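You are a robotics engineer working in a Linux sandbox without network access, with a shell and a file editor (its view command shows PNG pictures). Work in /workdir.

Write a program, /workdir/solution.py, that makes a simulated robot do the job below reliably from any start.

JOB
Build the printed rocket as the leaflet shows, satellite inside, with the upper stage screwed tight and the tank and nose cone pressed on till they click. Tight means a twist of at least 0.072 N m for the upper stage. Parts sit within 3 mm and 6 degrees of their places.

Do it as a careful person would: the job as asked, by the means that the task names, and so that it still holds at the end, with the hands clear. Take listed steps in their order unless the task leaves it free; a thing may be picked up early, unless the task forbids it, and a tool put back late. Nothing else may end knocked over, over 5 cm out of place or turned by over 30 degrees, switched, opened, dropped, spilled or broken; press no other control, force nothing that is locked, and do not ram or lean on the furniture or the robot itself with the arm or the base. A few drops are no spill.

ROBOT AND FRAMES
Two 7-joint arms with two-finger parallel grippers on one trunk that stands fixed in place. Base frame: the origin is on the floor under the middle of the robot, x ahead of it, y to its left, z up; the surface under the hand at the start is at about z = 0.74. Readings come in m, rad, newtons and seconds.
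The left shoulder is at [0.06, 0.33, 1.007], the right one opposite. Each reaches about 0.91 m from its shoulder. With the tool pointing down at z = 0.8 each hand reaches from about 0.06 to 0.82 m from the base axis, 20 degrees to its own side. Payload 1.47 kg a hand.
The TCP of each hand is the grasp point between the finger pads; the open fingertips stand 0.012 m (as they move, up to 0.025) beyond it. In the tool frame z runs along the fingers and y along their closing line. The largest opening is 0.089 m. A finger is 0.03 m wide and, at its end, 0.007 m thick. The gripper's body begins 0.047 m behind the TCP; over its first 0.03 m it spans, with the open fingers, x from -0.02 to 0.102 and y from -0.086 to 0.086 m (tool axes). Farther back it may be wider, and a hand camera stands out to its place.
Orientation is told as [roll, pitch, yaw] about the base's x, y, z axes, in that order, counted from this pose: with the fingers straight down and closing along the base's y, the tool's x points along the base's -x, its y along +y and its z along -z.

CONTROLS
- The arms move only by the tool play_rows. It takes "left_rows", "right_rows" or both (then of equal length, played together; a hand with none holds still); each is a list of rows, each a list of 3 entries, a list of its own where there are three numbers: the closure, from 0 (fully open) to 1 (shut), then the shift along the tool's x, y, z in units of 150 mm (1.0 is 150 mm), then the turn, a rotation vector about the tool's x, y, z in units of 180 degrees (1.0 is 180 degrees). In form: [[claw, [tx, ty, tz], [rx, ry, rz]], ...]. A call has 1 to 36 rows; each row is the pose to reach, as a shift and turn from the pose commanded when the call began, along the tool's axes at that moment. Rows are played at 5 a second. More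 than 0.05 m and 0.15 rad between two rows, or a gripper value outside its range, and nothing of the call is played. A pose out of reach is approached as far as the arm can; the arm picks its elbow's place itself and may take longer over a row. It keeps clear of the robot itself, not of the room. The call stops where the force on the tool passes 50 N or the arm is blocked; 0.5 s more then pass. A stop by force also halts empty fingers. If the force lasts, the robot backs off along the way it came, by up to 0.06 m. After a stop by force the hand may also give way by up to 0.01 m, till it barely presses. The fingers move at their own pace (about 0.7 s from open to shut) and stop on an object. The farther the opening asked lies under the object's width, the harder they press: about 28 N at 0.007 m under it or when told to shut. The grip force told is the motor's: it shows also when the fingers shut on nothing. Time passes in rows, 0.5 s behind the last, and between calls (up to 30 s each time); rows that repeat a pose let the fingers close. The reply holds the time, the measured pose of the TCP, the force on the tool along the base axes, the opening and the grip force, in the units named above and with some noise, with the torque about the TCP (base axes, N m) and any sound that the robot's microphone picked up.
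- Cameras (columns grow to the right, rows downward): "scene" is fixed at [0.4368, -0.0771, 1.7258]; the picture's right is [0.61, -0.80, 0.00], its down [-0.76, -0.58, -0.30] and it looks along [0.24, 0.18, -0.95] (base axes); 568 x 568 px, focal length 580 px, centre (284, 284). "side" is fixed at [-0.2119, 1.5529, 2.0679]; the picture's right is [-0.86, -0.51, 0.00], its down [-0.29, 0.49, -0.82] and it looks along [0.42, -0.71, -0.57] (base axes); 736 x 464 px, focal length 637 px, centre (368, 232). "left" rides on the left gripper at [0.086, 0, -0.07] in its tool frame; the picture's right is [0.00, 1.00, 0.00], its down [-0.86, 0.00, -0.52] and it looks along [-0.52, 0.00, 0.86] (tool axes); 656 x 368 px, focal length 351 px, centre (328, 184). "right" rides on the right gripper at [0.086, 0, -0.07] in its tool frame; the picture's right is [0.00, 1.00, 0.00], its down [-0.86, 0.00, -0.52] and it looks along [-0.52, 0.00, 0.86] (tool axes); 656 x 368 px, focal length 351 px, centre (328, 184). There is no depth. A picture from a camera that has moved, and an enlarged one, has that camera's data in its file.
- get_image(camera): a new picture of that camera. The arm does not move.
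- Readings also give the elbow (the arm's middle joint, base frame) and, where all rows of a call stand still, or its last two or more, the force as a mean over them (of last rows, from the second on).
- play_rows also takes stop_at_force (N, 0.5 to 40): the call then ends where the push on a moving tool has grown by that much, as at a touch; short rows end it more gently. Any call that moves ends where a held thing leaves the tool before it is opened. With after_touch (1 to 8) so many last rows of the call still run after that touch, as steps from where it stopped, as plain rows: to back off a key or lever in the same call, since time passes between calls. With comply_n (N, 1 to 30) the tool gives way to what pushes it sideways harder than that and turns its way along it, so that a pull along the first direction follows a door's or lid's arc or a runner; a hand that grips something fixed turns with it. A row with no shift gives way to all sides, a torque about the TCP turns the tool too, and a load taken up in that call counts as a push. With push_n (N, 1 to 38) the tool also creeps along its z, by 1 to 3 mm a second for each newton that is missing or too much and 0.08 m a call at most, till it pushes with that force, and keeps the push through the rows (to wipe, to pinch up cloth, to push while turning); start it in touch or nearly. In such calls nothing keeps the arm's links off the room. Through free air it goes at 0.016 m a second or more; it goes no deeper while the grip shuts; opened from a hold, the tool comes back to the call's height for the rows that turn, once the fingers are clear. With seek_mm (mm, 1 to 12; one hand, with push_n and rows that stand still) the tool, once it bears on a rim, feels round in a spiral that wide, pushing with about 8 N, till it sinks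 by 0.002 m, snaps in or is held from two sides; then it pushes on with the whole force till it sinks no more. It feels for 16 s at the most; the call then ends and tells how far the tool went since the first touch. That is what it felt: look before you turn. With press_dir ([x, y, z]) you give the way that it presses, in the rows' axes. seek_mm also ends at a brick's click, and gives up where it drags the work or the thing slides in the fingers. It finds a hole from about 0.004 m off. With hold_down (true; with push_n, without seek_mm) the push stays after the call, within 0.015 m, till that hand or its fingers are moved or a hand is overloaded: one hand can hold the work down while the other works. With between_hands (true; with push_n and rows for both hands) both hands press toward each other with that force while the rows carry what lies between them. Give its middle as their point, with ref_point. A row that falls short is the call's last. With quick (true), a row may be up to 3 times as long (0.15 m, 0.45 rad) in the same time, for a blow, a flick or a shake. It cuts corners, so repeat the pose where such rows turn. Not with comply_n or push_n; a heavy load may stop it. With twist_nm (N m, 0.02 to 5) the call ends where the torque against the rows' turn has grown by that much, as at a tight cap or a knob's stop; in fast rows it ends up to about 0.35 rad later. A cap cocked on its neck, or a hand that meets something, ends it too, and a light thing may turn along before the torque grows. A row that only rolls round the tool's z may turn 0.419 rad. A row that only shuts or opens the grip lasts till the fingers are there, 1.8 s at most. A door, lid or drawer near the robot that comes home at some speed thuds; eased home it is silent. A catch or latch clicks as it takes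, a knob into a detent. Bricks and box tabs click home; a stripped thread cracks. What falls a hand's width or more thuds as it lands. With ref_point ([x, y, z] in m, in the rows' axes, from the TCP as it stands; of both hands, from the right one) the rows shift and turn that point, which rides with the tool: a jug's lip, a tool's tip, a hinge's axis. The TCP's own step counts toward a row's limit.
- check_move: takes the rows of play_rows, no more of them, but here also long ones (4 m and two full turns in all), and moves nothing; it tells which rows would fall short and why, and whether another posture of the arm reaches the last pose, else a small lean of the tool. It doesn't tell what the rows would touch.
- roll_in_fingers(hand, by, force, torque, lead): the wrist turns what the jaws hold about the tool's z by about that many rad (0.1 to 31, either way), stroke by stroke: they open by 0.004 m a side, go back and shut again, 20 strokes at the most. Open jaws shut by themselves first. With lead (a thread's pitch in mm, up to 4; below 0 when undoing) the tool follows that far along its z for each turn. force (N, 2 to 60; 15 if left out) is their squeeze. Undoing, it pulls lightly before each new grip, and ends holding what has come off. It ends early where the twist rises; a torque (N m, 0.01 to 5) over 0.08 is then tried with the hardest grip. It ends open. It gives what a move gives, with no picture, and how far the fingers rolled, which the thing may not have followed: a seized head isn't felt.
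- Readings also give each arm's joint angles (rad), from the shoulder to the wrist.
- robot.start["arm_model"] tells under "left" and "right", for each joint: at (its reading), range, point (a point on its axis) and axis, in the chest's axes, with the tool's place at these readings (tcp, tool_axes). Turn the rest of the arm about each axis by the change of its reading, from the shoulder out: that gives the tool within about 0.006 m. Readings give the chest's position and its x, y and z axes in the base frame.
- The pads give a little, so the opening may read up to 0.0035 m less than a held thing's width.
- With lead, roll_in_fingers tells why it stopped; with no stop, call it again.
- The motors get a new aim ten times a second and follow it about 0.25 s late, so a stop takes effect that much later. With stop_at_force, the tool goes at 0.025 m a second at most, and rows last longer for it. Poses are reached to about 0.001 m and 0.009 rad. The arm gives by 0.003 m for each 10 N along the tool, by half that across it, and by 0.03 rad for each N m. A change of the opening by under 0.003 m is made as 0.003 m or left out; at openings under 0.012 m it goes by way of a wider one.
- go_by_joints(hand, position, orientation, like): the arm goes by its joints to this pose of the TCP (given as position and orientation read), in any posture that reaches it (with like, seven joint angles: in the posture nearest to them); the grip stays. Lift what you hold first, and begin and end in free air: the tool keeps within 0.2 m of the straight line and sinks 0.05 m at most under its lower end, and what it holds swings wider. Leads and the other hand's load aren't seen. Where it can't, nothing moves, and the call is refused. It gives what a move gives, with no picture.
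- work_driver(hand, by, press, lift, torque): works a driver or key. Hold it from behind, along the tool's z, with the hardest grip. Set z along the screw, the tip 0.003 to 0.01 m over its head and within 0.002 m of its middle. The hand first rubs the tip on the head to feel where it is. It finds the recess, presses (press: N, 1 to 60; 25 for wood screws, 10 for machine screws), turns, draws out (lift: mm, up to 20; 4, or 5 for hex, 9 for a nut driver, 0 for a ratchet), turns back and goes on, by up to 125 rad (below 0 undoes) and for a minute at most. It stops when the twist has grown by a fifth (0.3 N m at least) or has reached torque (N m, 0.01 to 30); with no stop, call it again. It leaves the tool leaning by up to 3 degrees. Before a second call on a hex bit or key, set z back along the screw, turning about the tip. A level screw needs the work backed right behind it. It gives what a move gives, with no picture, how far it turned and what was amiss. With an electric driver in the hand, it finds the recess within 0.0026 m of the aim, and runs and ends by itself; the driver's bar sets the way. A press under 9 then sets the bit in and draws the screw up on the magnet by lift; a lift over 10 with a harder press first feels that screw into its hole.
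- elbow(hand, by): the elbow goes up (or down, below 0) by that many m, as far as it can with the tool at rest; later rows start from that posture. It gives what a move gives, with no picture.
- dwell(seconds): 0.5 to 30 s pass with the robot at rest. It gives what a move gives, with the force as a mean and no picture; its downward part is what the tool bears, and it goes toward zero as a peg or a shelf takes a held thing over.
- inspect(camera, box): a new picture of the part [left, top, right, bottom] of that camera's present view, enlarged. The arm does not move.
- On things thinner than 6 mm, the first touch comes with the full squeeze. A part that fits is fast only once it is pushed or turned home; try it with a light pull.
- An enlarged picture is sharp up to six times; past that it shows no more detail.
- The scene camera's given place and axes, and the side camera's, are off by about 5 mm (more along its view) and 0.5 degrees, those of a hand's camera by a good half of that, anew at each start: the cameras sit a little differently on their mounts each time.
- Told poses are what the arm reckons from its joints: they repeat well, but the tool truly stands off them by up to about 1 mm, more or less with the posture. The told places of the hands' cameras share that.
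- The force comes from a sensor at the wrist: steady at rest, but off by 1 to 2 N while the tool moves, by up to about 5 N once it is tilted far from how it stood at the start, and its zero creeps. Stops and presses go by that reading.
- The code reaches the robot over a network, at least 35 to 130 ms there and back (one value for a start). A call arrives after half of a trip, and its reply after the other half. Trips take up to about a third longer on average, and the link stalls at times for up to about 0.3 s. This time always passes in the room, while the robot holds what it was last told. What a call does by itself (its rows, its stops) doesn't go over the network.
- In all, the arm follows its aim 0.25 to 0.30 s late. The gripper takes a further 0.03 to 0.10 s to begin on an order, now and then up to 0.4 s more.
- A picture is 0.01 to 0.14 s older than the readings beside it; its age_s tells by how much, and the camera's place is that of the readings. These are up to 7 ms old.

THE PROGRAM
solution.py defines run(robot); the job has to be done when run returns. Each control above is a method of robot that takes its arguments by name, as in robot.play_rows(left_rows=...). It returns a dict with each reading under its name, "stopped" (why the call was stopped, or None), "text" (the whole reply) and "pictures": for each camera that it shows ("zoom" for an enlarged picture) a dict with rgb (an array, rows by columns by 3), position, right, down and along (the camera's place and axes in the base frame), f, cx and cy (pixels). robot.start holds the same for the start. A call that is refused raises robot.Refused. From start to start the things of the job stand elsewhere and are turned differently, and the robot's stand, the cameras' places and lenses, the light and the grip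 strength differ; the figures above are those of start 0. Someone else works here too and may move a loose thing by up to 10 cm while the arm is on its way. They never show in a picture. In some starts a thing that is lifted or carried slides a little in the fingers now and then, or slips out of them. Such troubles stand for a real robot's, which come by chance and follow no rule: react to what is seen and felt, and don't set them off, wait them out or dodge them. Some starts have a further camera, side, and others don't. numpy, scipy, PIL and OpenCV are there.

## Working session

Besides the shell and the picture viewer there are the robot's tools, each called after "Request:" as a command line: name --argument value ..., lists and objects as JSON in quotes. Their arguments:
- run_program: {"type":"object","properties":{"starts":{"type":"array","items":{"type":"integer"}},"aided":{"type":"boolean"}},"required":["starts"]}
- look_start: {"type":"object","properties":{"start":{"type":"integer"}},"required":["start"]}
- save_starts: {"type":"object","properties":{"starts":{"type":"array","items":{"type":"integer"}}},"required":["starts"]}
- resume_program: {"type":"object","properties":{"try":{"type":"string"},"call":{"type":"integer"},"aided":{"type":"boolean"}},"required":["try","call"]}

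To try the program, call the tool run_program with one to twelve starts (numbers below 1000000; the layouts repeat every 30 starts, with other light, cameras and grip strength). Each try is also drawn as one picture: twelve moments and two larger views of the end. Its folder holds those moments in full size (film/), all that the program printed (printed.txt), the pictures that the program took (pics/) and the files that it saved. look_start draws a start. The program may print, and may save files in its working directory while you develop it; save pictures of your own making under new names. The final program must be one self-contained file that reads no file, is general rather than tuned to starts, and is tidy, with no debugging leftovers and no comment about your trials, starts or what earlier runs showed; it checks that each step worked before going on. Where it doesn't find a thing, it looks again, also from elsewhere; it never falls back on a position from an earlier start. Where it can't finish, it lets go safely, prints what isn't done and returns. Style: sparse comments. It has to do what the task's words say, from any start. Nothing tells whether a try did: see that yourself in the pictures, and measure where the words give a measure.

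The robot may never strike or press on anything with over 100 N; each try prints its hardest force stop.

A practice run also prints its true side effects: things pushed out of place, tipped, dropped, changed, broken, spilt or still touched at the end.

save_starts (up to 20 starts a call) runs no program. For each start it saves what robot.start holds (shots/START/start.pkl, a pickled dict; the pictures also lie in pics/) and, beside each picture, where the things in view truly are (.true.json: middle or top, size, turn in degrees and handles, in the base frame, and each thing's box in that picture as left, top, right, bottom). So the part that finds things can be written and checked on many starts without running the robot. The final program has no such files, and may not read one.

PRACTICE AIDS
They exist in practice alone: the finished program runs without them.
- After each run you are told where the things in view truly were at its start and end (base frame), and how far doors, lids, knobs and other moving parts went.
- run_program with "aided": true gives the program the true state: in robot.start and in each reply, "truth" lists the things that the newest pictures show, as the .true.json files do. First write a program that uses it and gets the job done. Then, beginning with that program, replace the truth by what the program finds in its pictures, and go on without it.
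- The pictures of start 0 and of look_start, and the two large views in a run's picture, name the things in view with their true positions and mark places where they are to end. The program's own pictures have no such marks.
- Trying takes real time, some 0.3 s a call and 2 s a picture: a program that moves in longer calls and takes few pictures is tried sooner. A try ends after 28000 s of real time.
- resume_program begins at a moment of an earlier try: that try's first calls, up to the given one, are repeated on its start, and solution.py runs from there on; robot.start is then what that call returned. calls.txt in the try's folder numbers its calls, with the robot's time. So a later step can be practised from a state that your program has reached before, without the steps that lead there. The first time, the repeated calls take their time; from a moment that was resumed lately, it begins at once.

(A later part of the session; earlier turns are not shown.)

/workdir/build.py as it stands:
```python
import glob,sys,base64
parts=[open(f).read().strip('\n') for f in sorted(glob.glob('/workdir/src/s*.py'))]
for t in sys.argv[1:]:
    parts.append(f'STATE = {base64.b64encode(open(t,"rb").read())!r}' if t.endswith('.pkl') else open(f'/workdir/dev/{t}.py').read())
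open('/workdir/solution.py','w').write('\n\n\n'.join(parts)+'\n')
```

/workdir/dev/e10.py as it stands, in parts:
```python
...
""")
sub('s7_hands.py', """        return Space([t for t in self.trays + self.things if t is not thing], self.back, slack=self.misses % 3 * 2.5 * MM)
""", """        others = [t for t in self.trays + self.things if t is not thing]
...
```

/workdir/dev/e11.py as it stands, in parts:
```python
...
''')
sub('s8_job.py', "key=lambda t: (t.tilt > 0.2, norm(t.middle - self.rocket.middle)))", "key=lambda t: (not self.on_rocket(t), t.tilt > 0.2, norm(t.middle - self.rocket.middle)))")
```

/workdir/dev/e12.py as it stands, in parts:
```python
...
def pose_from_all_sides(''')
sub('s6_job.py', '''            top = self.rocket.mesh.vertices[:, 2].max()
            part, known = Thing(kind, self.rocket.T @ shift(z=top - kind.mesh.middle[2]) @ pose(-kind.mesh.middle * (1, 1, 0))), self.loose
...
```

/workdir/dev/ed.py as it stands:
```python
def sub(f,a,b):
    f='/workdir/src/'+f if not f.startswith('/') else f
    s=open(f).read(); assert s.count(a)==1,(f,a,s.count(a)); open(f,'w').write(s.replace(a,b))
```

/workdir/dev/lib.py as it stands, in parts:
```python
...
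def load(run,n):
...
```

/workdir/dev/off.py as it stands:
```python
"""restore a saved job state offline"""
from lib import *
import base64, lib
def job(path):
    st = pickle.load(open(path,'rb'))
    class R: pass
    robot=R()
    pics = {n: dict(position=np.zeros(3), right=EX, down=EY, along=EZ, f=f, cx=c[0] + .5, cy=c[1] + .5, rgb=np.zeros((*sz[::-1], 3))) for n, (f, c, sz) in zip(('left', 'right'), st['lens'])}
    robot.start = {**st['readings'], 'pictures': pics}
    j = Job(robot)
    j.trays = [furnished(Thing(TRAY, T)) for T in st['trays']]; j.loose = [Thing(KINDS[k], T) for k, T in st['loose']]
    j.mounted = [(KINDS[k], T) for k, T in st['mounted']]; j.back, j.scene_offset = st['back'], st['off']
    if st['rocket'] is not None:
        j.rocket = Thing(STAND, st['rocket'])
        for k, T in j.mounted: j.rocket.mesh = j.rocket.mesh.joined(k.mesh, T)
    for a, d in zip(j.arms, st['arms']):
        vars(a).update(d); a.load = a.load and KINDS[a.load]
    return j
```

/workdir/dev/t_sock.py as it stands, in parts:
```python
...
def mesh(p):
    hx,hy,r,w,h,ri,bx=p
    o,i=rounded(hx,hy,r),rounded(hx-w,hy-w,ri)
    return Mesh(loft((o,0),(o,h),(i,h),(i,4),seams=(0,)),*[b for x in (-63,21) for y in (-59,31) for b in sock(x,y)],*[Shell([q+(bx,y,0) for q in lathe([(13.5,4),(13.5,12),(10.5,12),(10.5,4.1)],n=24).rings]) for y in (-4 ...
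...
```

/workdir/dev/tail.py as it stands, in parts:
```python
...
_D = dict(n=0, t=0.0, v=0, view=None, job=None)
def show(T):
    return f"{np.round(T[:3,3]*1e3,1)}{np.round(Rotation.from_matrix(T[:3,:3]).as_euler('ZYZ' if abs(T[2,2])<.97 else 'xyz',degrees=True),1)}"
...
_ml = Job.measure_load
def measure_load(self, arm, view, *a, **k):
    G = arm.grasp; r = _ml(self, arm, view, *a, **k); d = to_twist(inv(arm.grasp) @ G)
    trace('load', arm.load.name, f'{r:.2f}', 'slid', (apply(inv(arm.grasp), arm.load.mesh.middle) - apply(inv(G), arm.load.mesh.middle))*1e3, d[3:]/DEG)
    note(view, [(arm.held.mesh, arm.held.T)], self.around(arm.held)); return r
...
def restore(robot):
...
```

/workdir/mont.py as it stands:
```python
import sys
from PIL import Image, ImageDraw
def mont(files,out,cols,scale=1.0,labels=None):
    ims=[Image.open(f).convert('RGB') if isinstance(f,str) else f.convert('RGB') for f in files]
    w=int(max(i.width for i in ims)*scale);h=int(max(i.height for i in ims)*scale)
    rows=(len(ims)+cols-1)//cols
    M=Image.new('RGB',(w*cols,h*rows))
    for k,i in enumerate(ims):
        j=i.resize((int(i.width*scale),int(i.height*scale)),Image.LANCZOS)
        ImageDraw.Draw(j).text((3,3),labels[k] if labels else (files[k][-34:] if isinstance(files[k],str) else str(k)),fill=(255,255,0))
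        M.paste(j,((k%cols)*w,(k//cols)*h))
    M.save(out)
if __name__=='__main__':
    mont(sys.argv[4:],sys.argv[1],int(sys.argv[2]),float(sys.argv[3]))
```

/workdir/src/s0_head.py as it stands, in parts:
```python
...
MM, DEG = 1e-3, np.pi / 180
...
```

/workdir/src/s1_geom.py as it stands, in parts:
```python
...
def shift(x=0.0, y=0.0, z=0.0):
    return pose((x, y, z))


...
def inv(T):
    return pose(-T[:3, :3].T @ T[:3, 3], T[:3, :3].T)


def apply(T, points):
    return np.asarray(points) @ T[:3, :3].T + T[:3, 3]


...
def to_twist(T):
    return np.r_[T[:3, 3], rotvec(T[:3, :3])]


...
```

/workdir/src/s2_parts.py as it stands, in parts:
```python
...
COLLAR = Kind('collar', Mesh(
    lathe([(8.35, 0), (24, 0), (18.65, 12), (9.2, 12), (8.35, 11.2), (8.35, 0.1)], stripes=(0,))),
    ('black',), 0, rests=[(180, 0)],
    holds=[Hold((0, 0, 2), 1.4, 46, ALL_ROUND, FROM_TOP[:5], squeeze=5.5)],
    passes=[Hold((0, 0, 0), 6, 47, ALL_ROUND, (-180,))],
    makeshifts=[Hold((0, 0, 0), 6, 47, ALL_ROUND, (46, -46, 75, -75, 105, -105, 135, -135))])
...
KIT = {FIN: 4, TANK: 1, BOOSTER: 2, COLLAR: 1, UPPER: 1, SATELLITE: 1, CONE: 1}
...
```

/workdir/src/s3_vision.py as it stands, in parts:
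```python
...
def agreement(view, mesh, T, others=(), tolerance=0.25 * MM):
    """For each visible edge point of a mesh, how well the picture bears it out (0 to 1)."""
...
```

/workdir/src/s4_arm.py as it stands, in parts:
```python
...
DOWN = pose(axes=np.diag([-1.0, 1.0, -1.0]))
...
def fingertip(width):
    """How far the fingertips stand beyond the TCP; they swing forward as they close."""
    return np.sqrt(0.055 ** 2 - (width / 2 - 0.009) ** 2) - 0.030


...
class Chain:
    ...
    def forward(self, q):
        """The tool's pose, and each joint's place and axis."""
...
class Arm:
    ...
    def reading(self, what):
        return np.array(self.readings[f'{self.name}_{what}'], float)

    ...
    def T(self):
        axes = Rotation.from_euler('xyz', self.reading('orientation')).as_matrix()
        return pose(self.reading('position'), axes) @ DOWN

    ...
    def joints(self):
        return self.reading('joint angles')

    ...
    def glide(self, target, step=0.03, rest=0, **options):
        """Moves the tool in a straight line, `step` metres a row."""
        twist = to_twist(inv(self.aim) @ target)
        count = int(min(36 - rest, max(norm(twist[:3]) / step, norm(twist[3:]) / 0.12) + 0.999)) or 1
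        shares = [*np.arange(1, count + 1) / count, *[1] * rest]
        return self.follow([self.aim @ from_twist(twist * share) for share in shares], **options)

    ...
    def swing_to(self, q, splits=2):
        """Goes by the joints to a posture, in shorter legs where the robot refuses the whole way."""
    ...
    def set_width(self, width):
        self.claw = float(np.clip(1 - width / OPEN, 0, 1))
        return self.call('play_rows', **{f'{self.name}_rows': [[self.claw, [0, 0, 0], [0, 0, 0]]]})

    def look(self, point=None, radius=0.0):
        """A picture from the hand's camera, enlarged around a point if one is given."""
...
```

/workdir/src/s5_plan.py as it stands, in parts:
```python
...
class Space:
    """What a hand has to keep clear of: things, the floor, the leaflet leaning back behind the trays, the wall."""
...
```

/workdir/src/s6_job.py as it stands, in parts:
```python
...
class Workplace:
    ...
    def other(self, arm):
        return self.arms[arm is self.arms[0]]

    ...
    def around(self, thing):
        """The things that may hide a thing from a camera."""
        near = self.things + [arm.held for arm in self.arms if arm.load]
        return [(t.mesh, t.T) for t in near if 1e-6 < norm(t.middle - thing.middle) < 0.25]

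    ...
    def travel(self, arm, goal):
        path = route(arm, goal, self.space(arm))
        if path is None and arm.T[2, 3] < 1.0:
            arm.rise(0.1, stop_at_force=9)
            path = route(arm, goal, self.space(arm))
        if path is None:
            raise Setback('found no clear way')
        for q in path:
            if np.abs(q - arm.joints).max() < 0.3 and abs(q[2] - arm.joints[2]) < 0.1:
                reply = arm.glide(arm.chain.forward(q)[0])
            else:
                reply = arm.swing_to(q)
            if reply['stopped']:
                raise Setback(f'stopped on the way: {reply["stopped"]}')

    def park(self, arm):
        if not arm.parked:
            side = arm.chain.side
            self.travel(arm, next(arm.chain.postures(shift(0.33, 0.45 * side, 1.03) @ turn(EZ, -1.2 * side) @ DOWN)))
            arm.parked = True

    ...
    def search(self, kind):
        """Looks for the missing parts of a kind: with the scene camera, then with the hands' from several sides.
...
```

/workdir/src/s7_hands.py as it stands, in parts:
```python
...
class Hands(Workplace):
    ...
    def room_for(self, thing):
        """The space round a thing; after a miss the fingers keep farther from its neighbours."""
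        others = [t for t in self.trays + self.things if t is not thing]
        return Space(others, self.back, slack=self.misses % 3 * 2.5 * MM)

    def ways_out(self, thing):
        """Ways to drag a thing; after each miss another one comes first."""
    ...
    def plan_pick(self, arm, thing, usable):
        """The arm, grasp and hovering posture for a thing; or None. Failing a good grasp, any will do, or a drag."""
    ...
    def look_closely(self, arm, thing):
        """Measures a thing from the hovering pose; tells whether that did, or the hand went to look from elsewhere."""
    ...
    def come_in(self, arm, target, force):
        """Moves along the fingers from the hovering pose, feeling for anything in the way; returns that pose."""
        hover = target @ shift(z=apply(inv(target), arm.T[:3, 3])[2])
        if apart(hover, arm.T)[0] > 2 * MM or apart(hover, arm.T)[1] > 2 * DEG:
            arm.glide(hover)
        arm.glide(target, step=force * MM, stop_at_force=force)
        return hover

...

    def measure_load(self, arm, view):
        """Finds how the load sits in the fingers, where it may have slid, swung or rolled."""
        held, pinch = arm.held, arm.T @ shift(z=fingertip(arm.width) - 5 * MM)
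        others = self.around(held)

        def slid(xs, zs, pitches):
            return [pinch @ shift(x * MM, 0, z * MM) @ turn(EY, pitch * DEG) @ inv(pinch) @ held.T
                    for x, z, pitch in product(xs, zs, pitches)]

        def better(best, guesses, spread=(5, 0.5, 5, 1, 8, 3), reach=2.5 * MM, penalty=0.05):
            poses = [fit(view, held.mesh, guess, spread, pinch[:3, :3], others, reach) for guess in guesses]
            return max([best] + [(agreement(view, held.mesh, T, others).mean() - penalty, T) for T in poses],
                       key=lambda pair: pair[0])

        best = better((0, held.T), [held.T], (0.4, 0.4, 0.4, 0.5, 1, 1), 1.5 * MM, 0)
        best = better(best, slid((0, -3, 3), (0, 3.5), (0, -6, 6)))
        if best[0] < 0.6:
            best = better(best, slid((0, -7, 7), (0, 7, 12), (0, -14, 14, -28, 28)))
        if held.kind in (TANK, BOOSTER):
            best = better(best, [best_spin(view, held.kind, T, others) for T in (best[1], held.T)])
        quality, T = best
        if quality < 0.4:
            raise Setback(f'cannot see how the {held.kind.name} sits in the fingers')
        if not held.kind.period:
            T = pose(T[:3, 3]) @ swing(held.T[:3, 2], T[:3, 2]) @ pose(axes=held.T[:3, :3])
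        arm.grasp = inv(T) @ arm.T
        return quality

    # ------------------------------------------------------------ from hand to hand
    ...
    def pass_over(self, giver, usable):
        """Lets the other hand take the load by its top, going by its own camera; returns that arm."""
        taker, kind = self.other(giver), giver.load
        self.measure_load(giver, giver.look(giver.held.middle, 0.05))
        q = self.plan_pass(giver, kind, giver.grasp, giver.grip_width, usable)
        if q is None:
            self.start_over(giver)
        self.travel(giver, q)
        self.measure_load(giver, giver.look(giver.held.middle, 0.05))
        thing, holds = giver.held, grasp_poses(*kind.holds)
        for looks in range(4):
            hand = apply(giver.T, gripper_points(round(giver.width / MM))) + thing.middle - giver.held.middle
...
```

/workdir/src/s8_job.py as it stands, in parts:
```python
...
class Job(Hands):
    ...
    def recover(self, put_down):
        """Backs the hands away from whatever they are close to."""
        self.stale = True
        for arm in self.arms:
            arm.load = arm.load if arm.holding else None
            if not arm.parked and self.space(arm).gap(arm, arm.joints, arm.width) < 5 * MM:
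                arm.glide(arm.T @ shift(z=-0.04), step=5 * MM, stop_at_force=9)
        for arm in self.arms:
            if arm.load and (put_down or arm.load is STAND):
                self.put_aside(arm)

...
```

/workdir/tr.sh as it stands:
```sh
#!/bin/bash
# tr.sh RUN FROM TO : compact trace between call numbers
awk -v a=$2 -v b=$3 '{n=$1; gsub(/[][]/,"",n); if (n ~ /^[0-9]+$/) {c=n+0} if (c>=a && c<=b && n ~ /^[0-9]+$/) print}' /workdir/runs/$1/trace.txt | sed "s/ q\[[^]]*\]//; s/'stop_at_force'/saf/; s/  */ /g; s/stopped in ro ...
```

```bash
cd /workdir; for d in runs/044_start4[2-9] runs/044_start5* runs/045_start13[015]; do echo -n "${d##*start}: "; grep -h '\] load' $d/trace.txt | python3 -c "
import sys,re
o=[]
for l in sys.stdin:
    m=re.search(r'load (\w+).* slid \[([^]]*)\] \[([^]]*)\]',l); a=[float(x) for x in m[2].split()]; b=[float(x) for x in m[3].split()]
    if max(abs(a[0]),abs(a[2]))>1.7 or abs(b[1])>4: o.append(f'{m[1][:3]}({a[0]:.1f},{a[2]:.1f},{b[1]:.0f})')
print(*o,end=' | ')"; grep -o 'the [a-z ]* slipped' $d/log.txt | cut -c5-7 | tr '\n' ' '; echo; done;  grep -E '!!|DRAG|EXAMINE|DROP' runs/045_start135/log.txt | cut -c1-170 | head -12
```

```text
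42: col(-1.7,1.8,-0) nos(-1.9,1.0,0) nos(-1.8,0.7,-0) | 
43:  | col col col 
44: fin(1.8,-1.4,-0) fin(1.8,-1.5,-0) | 
45: col(-1.8,0.4,0) | 
46: nos(-1.3,6.1,2) | 
47: fin(1.7,1.8,-3) fin(-0.2,3.7,-3) | fin 
48: fin(0.9,-1.9,-0) | 
49: upp(-0.2,3.7,0) nos(-2.0,-1.0,4) | boo 
50: nos(-1.3,2.5,2) | 
51:  | 
52: fin(1.2,1.2,-4) upp(0.0,4.0,-0) nos(-2.1,0.8,3) | col col 
54: fin(1.8,-0.9,-0) | 
130: boo(1.8,0.5,0) | col col 
131: tan(-0.3,2.0,3) | col col col 
135: fin(-2.2,10.4,-1) boo(-4.8,-7.0,-19) boo(1.7,-2.9,6) | boo col 
[153 326s] !! the booster slipped out of the fingers
[200 413s] DROP collar 0.772 [456.2 -43.5 907.4][-0.1  0.1  3.5]
[201 414s] !! dropped on purpose
[218 476s] !! the collar slipped out of the fingers
[231 503s] EXAMINE collar 0.68 [224, 228, 231] [ 739.6 -126.1  746.8] [ 739.5 -126.1  740.8][ -0.6   0.7 -37.7]
[231 503s] !! found no way to take the collar
[240 530s] EXAMINE collar 0.71 [233, 237, 240] [ 739.7 -126.   746.8] [ 739.7 -126.   740.8][ -0.9   0.1 -76.9]
[240 530s] !! found no way to take the collar
[249 558s] EXAMINE collar 0.67 [242, 246, 249] [ 739.8 -126.   747.1] [ 739.7 -126.   741.1][  -0.5   -0.6 -118.1]
[249 558s] !! found no way to take the collar
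[258 584s] EXAMINE collar 0.67 [251, 255, 258] [ 739.9 -126.   746.9] [ 739.8 -126.   740.9][  -0.7   -0.4 -118.8]
[258 584s] !! found no way to take the collar
```

```bash
cd /workdir; for d in runs/044_start4[2-9] runs/045_start13[01]; do echo -n "${d##*start}: "; awk '/\] grip /{k=$3; n=0} /play \{.stop_at_force.: 8\}/{ if(k!="" && k!="fin" && k!="booster"){ for(i=1;i<=NF;i++) if($i ~ /^w[0-9]/) printf "%s:%s ", substr(k,1,3), substr($i,2); k=""} }' $d/trace.txt; echo; done; ls dev
```

```text
42: sta:48.0 tan:47.5 col:45.1 upp:37.9 sat:16.1 nos:37.6 
43: sta:48.1 tan:47.7 col:39.6 col:45.9 col:45.5 col:45.5 upp:37.7 sat:15.5 nos:37.7 
44: sta:48.0 sta:48.0 tan:48.0 col:45.9 upp:37.5 sat:16.1 nos:37.5 
45: sta:48.0 tan:47.7 col:45.6 upp:37.5 sat:15.9 nos:38.1 
46: sta:48.0 tan:48.0 col:45.6 upp:38.0 sat:16.0 nos:38.0 nos:38.0 nos:37.6 nos:37.6 nos:38.0 
47: sta:48.0 tan:48.0 col:45.1 upp:37.6 sat:16.1 nos:37.9 
48: sta:48.0 tan:47.5 col:45.6 upp:37.9 sat:16.1 nos:37.7 
49: sta:47.9 tan:47.5 col:44.6 upp:37.1 sat:15.8 nos:38.2 
130: sta:48.1 tan:48.1 col:45.1 col:46.8 col:45.6 col:46.0 col:46.0 col:46.0 col:47.7 col:37.2 col:46.8 
131: sta:47.9 tan:47.5 col:44.9 col:45.5 col:45.9 col:45.5 col:45.5 col:47.5 
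__pycache__
b1.py
b2.py
base0.py
bundle.py
e1.py
e10.py
e11.py
e12.py
e13.py
e2.py
e3.py
e4.py
e9.py
ed.py
geom.py
k1.py
kin.py
lib.py
m1.py
m2.py
m3.py
models_p.py
off.py
t1.py
t2.py
t_101.py
t_110.py
t_119.py
t_127.py
t_14.py
t_24.py
t_24b.py
t_36.py
t_37.py
t_37b.py
t_38.py
t_46.py
t_a.py
t_any.py
t_col.py
t_cone.py
t_det.py
t_det2.py
t_env.py
t_ex.py
t_inhand.py
t_lean.py
t_mc.py
t_mc2.py
t_mc3.py
t_ml.py
t_ph.py
t_ph2.py
t_plan.py
t_plan2.py
t_ref.py
t_riv.py
t_sat.py
t_sat2.py
t_sat3.py
t_seat.py
t_sock.py
t_st.py
t_st2.py
t_swell.py
t_tray.py
t_tray2.py
t_w.py
t_way.py
tail.py
vis.py
x1.py
x2.py
x3.py
xc.py
xd.py
xf.py
xg.py
xp.py
xq.py
xr.py
```

```bash
cd /workdir; ls runs/044_start43/s1[56]*.pkl; cat > dev/x2.py <<'E'
def run(robot):
    job, m = restore(robot)
    col = next(t for t in job.loose if t.kind is COLLAR)
    arm, grasp, q = job.plan_pick(job.arms[1], col, any_grasp)
    job.park(job.other(arm)); arm.set_width(grasp.opening); job.travel(arm, q)
    for extra, ask, opening in ((0, 40.5, 60), (1.5, 40.5, 54), (3, 40.5, 54), (4.5, 40.5, 54), (3, 37, 54), (4.5, 37, 54), (3, 43, 54), (6, 37, 54)):
        arm.set_width(opening * MM)
        job.look_closely(arm, col)
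        target = col.T @ grasp.G
        hover = job.come_in(arm, target, 5)
        arm.glide(target @ shift(z=extra * MM), step=MM, rest=2)
        f0, z0 = arm.reading('ft_force')[2], arm.T[2, 3]
        arm.set_width(ask * MM)
        f1, z1, w1, g1 = arm.reading('ft_force')[2], arm.T[2, 3], arm.width, arm.reading('grip_force')
        arm.glide(target @ shift(z=-5 * MM), step=2 * MM, rest=5)
        w2, g2 = arm.width, arm.reading('grip_force')
        print(extra, ask, f'before F {f0:.1f} z {z0*1e3:.1f} | shut F {f1:.1f} z {z1*1e3:.1f} w {w1*1e3:.1f} g {g1:.0f} | lifted w {w2*1e3:.1f} g {g2:.0f}')
        arm.glide(target @ shift(z=-1 * MM), step=2 * MM)
        arm.set_width(0.06); arm.glide(hover)
E
python3 build.py runs/044_start43/s166.pkl tail x2
```

```text
runs/044_start43/s150.pkl
runs/044_start43/s165.pklTraceback (most recent call last):
  File "/workdir/build.py", line 4, in <module>
    parts.append(f'STATE = {base64.b64encode(open(t,"rb").read())!r}' if t.endswith('.pkl') else open(f'/workdir/dev/{t}.py').read())
                                             ~~~~^^^^^^^^
FileNotFoundError: [Errno 2] No such file or directory: 'runs/044_start43/s166.pkl'
```

Request:
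resume_program --try "044_start43" --call 166 --aided true

```text
start 43: the program crashed; ended at 373 s after 0 calls; force stops 0; side effects: none; picture: runs/046_start43/film.png
truly, at the start (base frame, m): rocket stand middle [0.552, -0.057, 0.783], turned -10.0 degrees; rocket fin middle [0.563, 0.216, 0.766], turned -90.0 degrees; rocket fin middle [0.647, 0.216, 0.766], turned -90.0 degrees; rocket fin middle [0.563, 0.126, 0.766], turned -90.0 degrees; rocket fin middle [0.647, 0.126, 0.766], turned -90.0 degrees; rocket booster middle [0.7, 0.22, 0.785], turned 0.0 degrees; rocket booster middle [0.7, 0.13, 0.785], turned 0.0 degrees; rocket collar middle [0.691, -0.313, 0.75], turned -90.0 degrees; model satellite middle [0.541, -0.265, 0.756], turned -90.0 degrees; fuel tank middle [0.675, -0.233, 0.768], turned 77.0 degrees; upper stage middle [0.605, -0.213, 0.764], turned -90.0 degrees; nose cone middle [0.551, -0.331, 0.762], turned -173.0 degrees; rocket section tray middle [0.625, -0.265, 0.747], turned -90.0 degrees; fin tray middle [0.625, 0.175, 0.748], turned -90.0 degrees; teal t-shirt middle [0.757, -0.602, 0.788], its own corners (two of the hem, then the upper outer ends) [[0.663, -0.611, 0.747], [0.767, -0.584, 0.746], [0.676, -0.732, 0.756], [0.688, -0.543, 0.745]], the middle of its top edge [0.867, -0.635, 0.749], 12% lying open; rocket leaflet middle [0.861, -0.074, 0.873], turned -89.0 degrees
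truly, at the end (base frame, m): rocket stand middle [0.392, 0.001, 0.783], turned 45.0 degrees; rocket fin middle [0.353, 0.001, 0.79], turned 180.0 degrees; rocket fin middle [0.43, 0.001, 0.79], turned 0.0 degrees; rocket fin middle [0.392, 0.04, 0.79], turned 90.0 degrees; rocket fin middle [0.391, -0.038, 0.79], turned -90.0 degrees; rocket booster middle [0.37, -0.02, 0.839], turned -135.0 degrees; rocket booster middle [0.413, 0.022, 0.839], turned 44.0 degrees; rocket collar middle [0.691, -0.313, 0.75], turned -90.0 degrees; model satellite middle [0.541, -0.265, 0.756], turned -90.0 degrees; fuel tank middle [0.392, 0.001, 0.856], turned -135.0 degrees; upper stage middle [0.605, -0.213, 0.764], turned -90.0 degrees; nose cone middle [0.551, -0.331, 0.762], turned -174.0 degrees; fin tray middle [0.626, 0.175, 0.748], turned -90.0 degrees; rocket section tray middle [0.625, -0.265, 0.747], turned -90.0 degrees
Traceback (most recent call last):
  File "solution.py", line 1939, in run
    job = Job(robot)
  File "solution.py", line 1995, in jinit
    _jinit(self, robot); _D['job'] = self
    ~~~~~~^^^^^^^^^^^^^
  File "solution.py", line 1672, in __init__
    super().__init__(robot)
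    ~~~~~~~~~~~~~~~~^^^^^^^
  File "solution.py", line 1163, in __init__
    self.arms = [Arm(robot, readings, name) for name in ('left', 'right')]
                 ~~~^^^^^^^^^^^^^^^^^^^^^^^
  File "solution.py", line 848, in __init__
    self.lens = View(robot.start['pictures'][name])
                     ~~~~~~~~~~~~~~~~~~~~~~~^^^^^^
KeyError: 'left'
```

```bash
cd /workdir; python3 build.py runs/044_start43/s165.pkl tail x2 && echo ok
```

```text
ok
```

Request:
resume_program --try "044_start43" --call 165 --aided true

```text
start 43: the program ran to its end; ended at 477 s after 81 calls; force stops 0; side effects: none; picture: runs/047_start43/film.png
truly, at the start (base frame, m): rocket stand middle [0.552, -0.057, 0.783], turned -10.0 degrees; rocket fin middle [0.563, 0.216, 0.766], turned -90.0 degrees; rocket fin middle [0.647, 0.216, 0.766], turned -90.0 degrees; rocket fin middle [0.563, 0.126, 0.766], turned -90.0 degrees; rocket fin middle [0.647, 0.126, 0.766], turned -90.0 degrees; rocket booster middle [0.7, 0.22, 0.785], turned 0.0 degrees; rocket booster middle [0.7, 0.13, 0.785], turned 0.0 degrees; rocket collar middle [0.691, -0.313, 0.75], turned -90.0 degrees; model satellite middle [0.541, -0.265, 0.756], turned -90.0 degrees; fuel tank middle [0.675, -0.233, 0.768], turned 77.0 degrees; upper stage middle [0.605, -0.213, 0.764], turned -90.0 degrees; nose cone middle [0.551, -0.331, 0.762], turned -173.0 degrees; rocket section tray middle [0.625, -0.265, 0.747], turned -90.0 degrees; fin tray middle [0.625, 0.175, 0.748], turned -90.0 degrees; teal t-shirt middle [0.757, -0.602, 0.788], its own corners (two of the hem, then the upper outer ends) [[0.663, -0.611, 0.747], [0.767, -0.584, 0.746], [0.676, -0.732, 0.756], [0.688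, -0.543, 0.745]], the middle of its top edge [0.867, -0.635, 0.749], 12% lying open; rocket leaflet middle [0.861, -0.074, 0.873], turned -89.0 degrees
truly, at the end (base frame, m): rocket stand middle [0.392, 0.001, 0.783], turned 45.0 degrees; rocket fin middle [0.353, 0.001, 0.79], turned 180.0 degrees; rocket fin middle [0.43, 0.001, 0.79], turned 0.0 degrees; rocket fin middle [0.392, 0.04, 0.79], turned 90.0 degrees; rocket fin middle [0.391, -0.038, 0.79], turned -90.0 degrees; rocket booster middle [0.37, -0.02, 0.839], turned -135.0 degrees; rocket booster middle [0.413, 0.022, 0.839], turned 44.0 degrees; rocket collar middle [0.686, -0.312, 0.75], turned -87.0 degrees; model satellite middle [0.552, -0.273, 0.756], turned -89.0 degrees; fuel tank middle [0.392, 0.001, 0.856], turned -135.0 degrees; upper stage middle [0.614, -0.219, 0.764], turned -89.0 degrees; nose cone middle [0.561, -0.332, 0.762], turned 144.0 degrees; rocket section tray middle [0.638, -0.271, 0.747], turned -89.0 degrees; rocket leaflet middle [0.861, -0.074, 0.873], turned -89.0 degrees; teal t-shirt middle [0.757, -0.602, 0.788], its own corners (two of the hem, then the upper outer ends) [[0.663, -0.611, 0.747], [0.767, -0.584, 0.746], [0.676, -0.732, 0.756], [0.688, -0.543, 0.745]], the middle of its top edge [0.867, -0.635, 0.749], 12% lying open; wash basket middle [0.765, -0.625, 0.782], turned -90.0 degrees
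0 40.5 before F 1.0 z 768.5 | shut F 1.4 z 768.1 w 45.5 g 16 | lifted w 45.5 g 17
1.5 40.5 before F 1.4 z 766.8 | shut F 4.2 z 768.0 w 45.5 g 16 | lifted w 45.5 g 16
3 40.5 before F 4.6 z 766.5 | shut F 5.3 z 767.8 w 45.5 g 16 | lifted w 45.5 g 16
4.5 40.5 before F 5.8 z 766.5 | shut F 8.3 z 767.8 w 45.5 g 17 | lifted w 45.5 g 16
3 37 before F 3.8 z 766.6 | shut F 5.3 z 767.9 w 45.1 g 28 | lifted w 45.1 g 27
4.5 37 before F 5.1 z 766.5 | shut F 8.3 z 767.8 w 45.5 g 22 | lifted w 44.8 g 25
3 43 before F 4.0 z 766.4 | shut F 4.9 z 767.7 w 45.9 g 11 | lifted w 45.9 g 10
6 37 before F 6.5 z 766.2 | shut F 8.7 z 767.6 w 46.2 g 23 | lifted w 46.2 g 23
```

```bash
cd /workdir; grep '\] rocket' runs/045_start135/trace.txt | awk '{print $1,$3,$5,$6,$7,$8,$9,$10,$11,$12}' | tr -d '[]' | awk '{printf "%s; ", $0}' | cut -c1-1200; echo; ./tr.sh 045_start135 150 219 130 | grep -v "go_b\|refind\|rocket" | head -60
```

```text
44 0.94  0.5 0. -0.1 0.1 0. -0.1 ; 49 0.92 -0.2 0.1 0.1 0. -0. 0.  ; 60 0.87 -0. -0.1 0.1 0.1 0. -0.  ; 65 0.89  0.3 -0.1 0.3-0. -0. 0.  ; 74 0.82 -0.3 0.1 -0.8-0. 0.1 0.1   ; 80 0.85 -1.6 0.9 0.2 0. 0. -1.7  ; 83 0.83 -0.1 1.1 0.1-0.1 -0. 0.1   ; 92 0.74 -0. -0.9 -0.4 0. 0. -0.7  ; 97 0.81 -0.4 -0.3 0.40. 0. 0.   ; 100 0.80 0.6 1.3 0.4-0.1 -0.1 0.4   ; 121 0.73 -0.3 -1.3 -0. -0. -0. -0.2  ; 128 0.89  0.3 0.8 -0.4-0.1 0. -0.  ; 138 0.81  0. -0.3 0.2 0.2 -0. 0.2 ; 140 0.86 -0.1 0.1 -0.1 0. -0. -0.1  ; 145 0.83  0.1 -0.4 0.10. 0. 0.1  ; 180 0.76 -19.5 7.2 -0.3 0.1 0. 13.4  ; 184 0.85  1. -0.6 0.6-0.1 -0.1 0.3  ; 189 0.78 -0.5 0.1 0.20. 0.1 0.   ; 

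 150 317.8 l play [712.5 219.7 818.4][-0.1 0.3 -0. ] w20.1 F[ 0.1 -0.2 0.2] 
 151 319.6 l play {saf: 8} [712.5 219.9 849. ][-0.1 0.3 -0. ] w20.1 F[-0.2 -0.3 0.1] 
 152 322.2 l play [711.8 219.5 968.4][-0.1 0.5 0. ] w20.1 F[ 0.2 -0.7 -0.3] 
 158 335.9 l play [ 330.3 449.7 1030.3][ 0. 0. -68.7] w27.3 F[ 0.1 -0.6 0.5] 
[160] grip booster [515.1 18.4 749.5][113. 89.8 55. ] G [-9. 15.6 17.4][-60. 88. 0.] 27
 161 340.9 l play [504.2 31.4 805.1][ -5.1 -1.9 113.4] w27.3 F[ 0.3 -0.4 0.6] 
 162 343.1 l play {saf: 5} [506.7 34.1 767.3][ -5. -2.3 113.2] w27.3 F[-0.3 -0.5 0.5] 
 163 344.1 l play [506.7 34. 767.5][ -5. -2.3 113.2] w20.1 F[-0.2 -0.7 0.6] 
 164 345.8 l play {saf: 8} [507.3 34. 797.7][ -5. -2.3 113.2] w20.1 F[ 0.3 -0.5 0.2] 
[165] load booster 0.74 slid [0.57 0.37 0.13] [-0.2 0.75 -0.35]
 166 348.2 l play [506.5 34.8 816.4][ -4.9 -2.3 113.2] w20.1 F[-0.2 -0.6 0. ] 
[168] load booster 0.78 slid [0.27 0.55 0.21] [-0.08 0.01 -0.43]
 169 353.4 r play [ 329.7 -449.7 1029.8][-0.1 0. 68.8] w33.9 F[-0.1 -0.3 0.2] 
[171] grip booster [558.3 3.2 856.9][-107.9 49.4 86.1] G [ 7. 0. 75.][180. 0. 180.] 34
 172 356.8 r play [535.5 -90.3 939.7][-108. 49.6 86.1] w33.9 F[-0.1 -0.6 0.1] 
 173 359.6 r play {saf: 5} [546.8 -53.3 904.8][-108. 49.6 86.1] w33.9 F[ 0.1 -0.7 0.1] 
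 174 360.5 r play [546.8 -53.4 904.7][-108. 49.6 86.1] w20.1 F[-0.2 -1.1 0.3] 
 175 361.5 l play [550.1 0.2 880.5][108. 49.7 153.3] w32.4 F[0.2 4.1 1.4] 
 176 362.5 l play [538.2 36.4 911.7][108. 49.7 153.3] w32.4 F[-0.2 3.8 1.2] 
 179 371.1 r play [354.4 -31.2 940.6][ 0. 2. -137.4] w20.1 F[ 1.6 2.2 23.3] 
[180] load booster 0.67 slid [-4.85 -0.86 -7.03] [ -0.58 -18.94 3.43]
 181 378.2 r play [351.2 -34.7 938.4][ -0.1 0.9 -137.4] w20.1 F[1.8 3.2 6.6] 
 183 380.5 r play [338.3 -56.5 912.2][-120.8 19.1 0.3] w20.1 F[ 0.2 -0.2 -0.1] 
[184] load booster 0.68 slid [ 1.66 0.05 -2.92] [-0.34 5.84 0.92]
 185 383.7 r play {saf: 3} [343.5 -50.1 904.8][ 0.2 13. -119.1] w20.1 F[-0.2 0.2 -0.2] 
[185] before [-0. 0.7 43.9][ 0.1 -0.1 0.1]
 186 391.3 r play {saf: 3} [343.1 -50.1 859.9][ 0.1 13.1 -119.2] w20.1 F[-0.1 -0.7 0.7] STOP 35 
[186] felt True [ 0.2 0.1 -0.9][-0. -0. -0.] F [-0.1 -0.7 0.7]
 187 392.2 r play [343.1 -50.1 859.8][ 0.1 13.1 -119.2] w31.5 F[ 0. -0.7 0.2] 
 188 393.2 r play [336.9 -59.8 908.6][ 0.2 13.2 -119.2] w31.5 F[-0.2 -0.1 -0.1] 
 190 395.8 r play [337.1 -59.5 908.6][ 0.1 13.1 -119.2] w59.7 F[ 0. -0.2 -0.1] 
 191 396.8 r play [337.4 -58.5 925.2][ 0.2 13.2 -119.2] w59.7 F[-0.2 -0.4 0.5] 
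 193 401.3 r play [ 688.9 -312.3 805.6][ -0.4 -0.2 -132.5] w59.7 F[0.1 0.1 0.3] 
[194] grip collar [ 689.7 -311.8 743.9][ 0.1 0. -5.9] G [ 0. 0. 23.8][180. 0. 50.] 60
 195 404.2 r play [ 690. -312.2 805.1][ -0.2 0.2 -136. ] w59.7 F[-0.3 0.1 0.6] 
 196 406.4 r play {saf: 5} [ 689.6 -312.4 767.7][ 0.2 0. -136. ] w59.7 F[ 0. -0.2 0.5] 
 197 407.9 r play [ 689.5 -312.3 767.9][ 0.2 0. -136. ] w45.9 F[-0.5 0.2 0.1] 
 198 409.3 r play {saf: 8} [ 689.5 -312.2 787.5][ 0.2 0. -136. ] w45.9 F[-0.6 0.2 0. ] 
 201 414.1 r play [460.5 -31.4 942.5][ 0.3 -0.2 -126.6] w58.5 F[-0.5 0.2 0.1] ['heard: thud']
 207 453.6 r play [ 330.4 -449.7 1030. ][ 0.1 -0.1 68.7] w14.1 F[0.1 0. 0.1] 
 210 461.4 r play [465.5 -54.5 812.2][ 0.1 0. 101.6] w59.7 F[0.1 0.1 0.1] 
[212] grip collar [465.4 -53. 740.2][0. 0. 3.8] G [ 0. 0. 23.8][180. 0. -40.] 60
 213 466.7 r play [465.5 -52.5 804.3][ 0.2 0. 143.8] w59.7 F[-0.1 0.3 0.3] 
 214 469.1 r play {saf: 5} [465. -53.1 763.3][ -0.1 0.2 143.7] w59.7 F[-0.2 -0.9 -0.1] 
 215 470.8 r play [465.2 -52.5 764.1][ -0.2 0.2 143.7] w45.9 F[-0.2 0.1 0.6] 
 216 472.2 r play {saf: 8} [465.3 -52.6 783.7][ -0.2 0.2 143.7] w45.9 F[-0.3 -0.2 -0.1] 
```

```bash
cd /workdir; grep -E '^ +(17[6-9]|18[0-3]) ' runs/045_start135/trace.txt | cut -c1-220; grep -E '^(17[7-9]) ' runs/045_start135/calls.txt | cut -c1-300; rm v/a.png; python3 mont.py v/a.png 2 0.8 runs/045_start135/o171.png runs/045_start135/o180.png
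```

```text
    176 362.5 l play  [538.2  36.4 911.7][108.   49.7 153.3] w32.4 F[-0.2  3.8  1.2] q[ 0.43  0.16 -0.02  2.21  1.42  0.62  0.66]  
    177 364.9 l go_b  [ 330.   450.1 1029.8][ -0.2  -0.1 -68.6] w32.4 F[-0.1 -0.2  0.2] q[-0.43 -0.63  0.01  2.42  0.01  1.36  1.52]  
    178 370.0 r go_b  [349.2 -37.8 995.6][   0.1    0.  -137.5] w20.1 F[-0.3  0.  -0.2] q[ 0.74 -0.21  0.04  2.18  0.01  1.17  0.04]  
    179 371.1 r play  [354.4 -31.2 940.6][   0.     2.  -137.4] w20.1 F[ 1.6  2.2 23.3] q[ 0.74 -0.16  0.05  2.3   0.01  0.96  0.04]  
    181 378.2 r play  [351.2 -34.7 938.4][  -0.1    0.9 -137.4] w20.1 F[1.8 3.2 6.6] q[ 0.74 -0.16  0.05  2.3   0.01  0.98  0.04]  
    182 379.5 r go_b  [337.9 -56.2 952.1][-119.7   18.7   -0.7] w20.1 F[-0.6 -0.1 -0.3] q[ 0.73 -0.46  0.01  2.63  0.17  0.67 -0.41]  
    183 380.5 r play  [338.3 -56.5 912.2][-120.8   19.1    0.3] w20.1 F[ 0.2 -0.2 -0.1] q[ 0.74 -0.39  0.01  2.71  0.19  0.51 -0.44]  
177 364.9 s go_by_joints
178 370.0 s go_by_joints
179 371.1 s play_rows
```

View /workdir/v/a.png

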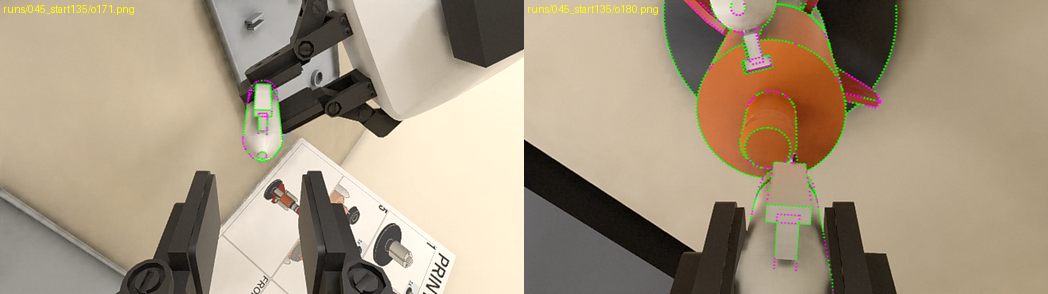

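```bash
cd /workdir/dev; cat > e1.py <<'E'
from ed import sub
sub('s6_job.py', '''            if np.abs(q - arm.joints).max() < 0.3 and abs(q[2] - arm.joints[2]) < 0.1:
                reply = arm.glide(arm.chain.forward(q)[0])
            else:
                reply = arm.swing_to(q)
''', '''            target = arm.chain.forward(q)[0]
            if np.abs(q - arm.joints).max() > 0.3 or abs(q[2] - arm.joints[2]) > 0.1:
                reply = arm.swing_to(q)
            elif arm.load and target[2, 3] < arm.T[2, 3]:
                reply = arm.glide(target, step=5 * MM, stop_at_force=8)
            else:
                reply = arm.glide(target)
''')
sub('s7_hands.py', '''    def measure_load(self, arm, view):
        """Finds how the load sits in the fingers, where it may have slid, swung or rolled."""
        held, pinch = arm.held, arm.T @ shift(z=fingertip(arm.width) - 5 * MM)
        others = self.around(held)
''', '''    def measure_load(self, arm, view=None):
        """Finds how the load sits in the fingers, where it may have slid, swung or rolled."""
        held, pinch = arm.held, arm.T @ shift(z=fingertip(arm.width) - 5 * MM)
        view, others = view or arm.look(held.middle, 0.05), self.around(held)
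''')
s=open('/workdir/src/s7_hands.py').read()
s=s.replace("self.measure_load(giver, giver.look(giver.held.middle, 0.05))","self.measure_load(giver)").replace("        arm.grasp = inv(T) @ arm.T\n        return quality\n","        arm.grasp = inv(T) @ arm.T\n")
open('/workdir/src/s7_hands.py','w').write(s)
sub('s8_job.py', '''            arm.load = arm.load if arm.holding else None
''', '''            arm.load = arm.load if arm.holding else None
            if arm.load in KIT and not put_down:
                self.measure_load(arm)
''')
sub('s7_hands.py', '''        """The space round a thing; after a miss the fingers keep farther from its neighbours."""
        others = [t for t in self.trays + self.things if t is not thing]
        return Space(others, self.back, slack=self.misses % 3 * 2.5 * MM)
''', '''        """The space round a thing; after a miss the fingers keep farther from its neighbours."""
        others = [t for t in self.trays + self.things if t is not thing]
        back = max(self.back, apply(thing.T, thing.mesh.vertices)[:, 0].max())
        return Space(others, back, slack=self.misses % 3 * 2.5 * MM)
''')
sub('/workdir/dev/tail.py', '''def measure_load(self, arm, view, *a, **k):
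    G = arm.grasp; r = _ml(self, arm, view, *a, **k); d = to_twist(inv(arm.grasp) @ G)
''', '''def measure_load(self, arm, view=None):
    G = arm.grasp; _ml(self, arm, view); d = to_twist(inv(arm.grasp) @ G); view = _D['view']
    r = agreement(view, arm.load.mesh, arm.held.T, self.around(arm.held)).mean()
''')
E
python3 e1.py; grep -n "measure_load" ../src/*.py | cut -c1-140; cat > t_135.py <<'E'
from off import *
j=job('/workdir/runs/045_start135/s240.pkl'); print(j.back)
c=[t for t in j.loose if t.kind is COLLAR][0]; print(c.middle,[np.round(t.middle,3) for t in j.trays])
plan=j.plan_pick(j.arms[1],c,any_grasp); print(plan and (plan[1].cost, plan[1].hold, show(c.T@plan[1].G@DOWN)))
E
python3 t_135.py
```

```text
../src/s7_hands.py:155:    def measure_load(self, arm, view=None):
../src/s7_hands.py:210:        self.measure_load(giver)
../src/s7_hands.py:215:        self.measure_load(giver)
../src/s8_job.py:133:        self.measure_load(arm, view)
../src/s8_job.py:249:                self.measure_load(arm)
0.7431911145745024
[ 0.74  -0.126  0.747] [array([0.625, 0.171, 0.747]), array([ 0.624, -0.263,  0.747])]
(np.float64(1.8317517183589214), Hold(point=None, depth=0, width=0.0, spins=(), pitches=(), squeeze=10, slant=0, asides=(0,)), '[ 739.75 -126.03  777.38] [ 0.    0.   64.65]')
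```

```bash
cd /workdir; grep -E '!!|DRAG|EXAMINE|DROP|passed|MOUNTED col' runs/045_start130/log.txt | cut -c1-130; ./tr.sh 045_start130 318 345 130 | grep -v "go_b\|rocket" | head -40
```

```text
[158 340s] DROP collar 0.022 [395.2 -22.6 914.9][-0.  -0.  25.9]
[159 342s] !! dropped on purpose
[178 368s] EXAMINE collar 0.17 [174, 176, 178] [397.7  -2.1 889.9] [402.9  -1.3 892.8][-171.7  118.9  136.1]
[217 462s] !! go_by_joints was refused: it found no way there; nothing moved
[220 468s] !! cannot see how the collar sits in the fingers
[222 475s] !! the collar slipped out of the fingers
[235 500s] DROP collar 0.295 [410.7  96.9 804.7][0.2 0.1 2.1]
[236 501s] !! dropped on purpose
[248 526s] DROP collar 0.682 [399.5 100.1 868.4][ 0.   0.  -1.2]
[249 527s] !! dropped on purpose
[261 550s] DROP collar 0.120 [376.4  98.8 777.7][ 0.  -0.1  1.4]
[262 551s] !! dropped on purpose
[276 576s] DROP collar 0.110 [362.4  89.1 921.6][-0.   0.1 -1.6]
[277 577s] !! dropped on purpose
[291 605s] !! go_by_joints was refused: it found no way there; nothing moved
[303 629s] !! missed the collar
[317 656s] !! the collar slipped out of the fingers
[332 681s] !! go_by_joints was refused: it found no way there; nothing moved
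[345 709s] passed collar [ 0.2 -0.2 23.6][179.8  -0.1 160. ]
[354 730s] MOUNTED collar 0.7 -> 0.7
 324 667.6 l play [ 330.4 450.1 1029.7][ -0.2 0. -68.7] w61.1 F[-0.6 0. -0.1] 
[326] refind collar 0.70 moved [-0.17 -0.93 -1.67] 1.2 [393.8 198.1 750.4][179.9 -0. 178. ]
[326] grip collar [393.8 198.1 750.4][179.9 -0. 178. ] G [ -0. -0. -17.1][ 0. 0. 70.] 61
 327 672.1 l play [393. 198.3 808.9][ -0. -0.1 -71.9] w61.1 F[-0.6 0.1 -0.2] 
 328 674.6 l play {saf: 5} [394.3 198.2 767.7][ -0.2 0.3 -71.8] w61.1 F[-0.6 0.2 0. ] 
 329 675.6 l play [394.3 198.1 768. ][ -0.2 0.2 -71.8] w46.8 F[-0.5 0.2 0.5] 
 330 677.1 l play {saf: 8} [394.2 198.2 788. ][ -0.2 0.2 -71.8] w46.8 F[-0.6 0.1 -0.2] 
[331] load collar 0.61 slid [-0.5 0.43 0.3 ] [-0.04 -1.23 0. ]
 335 688.4 l play [549.4 0.7 879.7][90.2 89.3 70.1] w46.8 F[-1.2 0.4 -0.6] 
[336] load collar 0.74 slid [ 1.11 -0.14 -0.02] [-0.35 0.18 -0.01]
 337 691.2 r play [ 330.3 -449.8 1029.9][-0.1 0. 68.9] w60.5 F[ 0. -0.1 0.1] 
[339] grip collar [549.1 -13.7 881.9][-91. 89.6 40.1] G [ 0. 0. 23.8][180. 0. 160.] 60
 340 698.5 r play [547.6 -80.9 882.4][-91.1 89.8 20.1] w60.5 F[1.5 1. 4.6] 
 341 701.0 r play {saf: 5} [548.9 -37.3 881.8][-91. 89.8 20.1] w60.5 F[1.5 1.3 4.7] 
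 342 702.0 r play [548.8 -37.3 881.8][-91.1 89.8 20.1] w46.4 F[1.3 1.1 4.4] 
 343 703.1 l play [549.5 0.8 880. ][90.3 89.3 70.1] w58.8 F[-1.4 0.3 -0.4] 
 344 705.0 l play [549.7 49.1 880.5][90.3 89.3 70. ] w58.8 F[-1.3 0.4 -0.3] 
```

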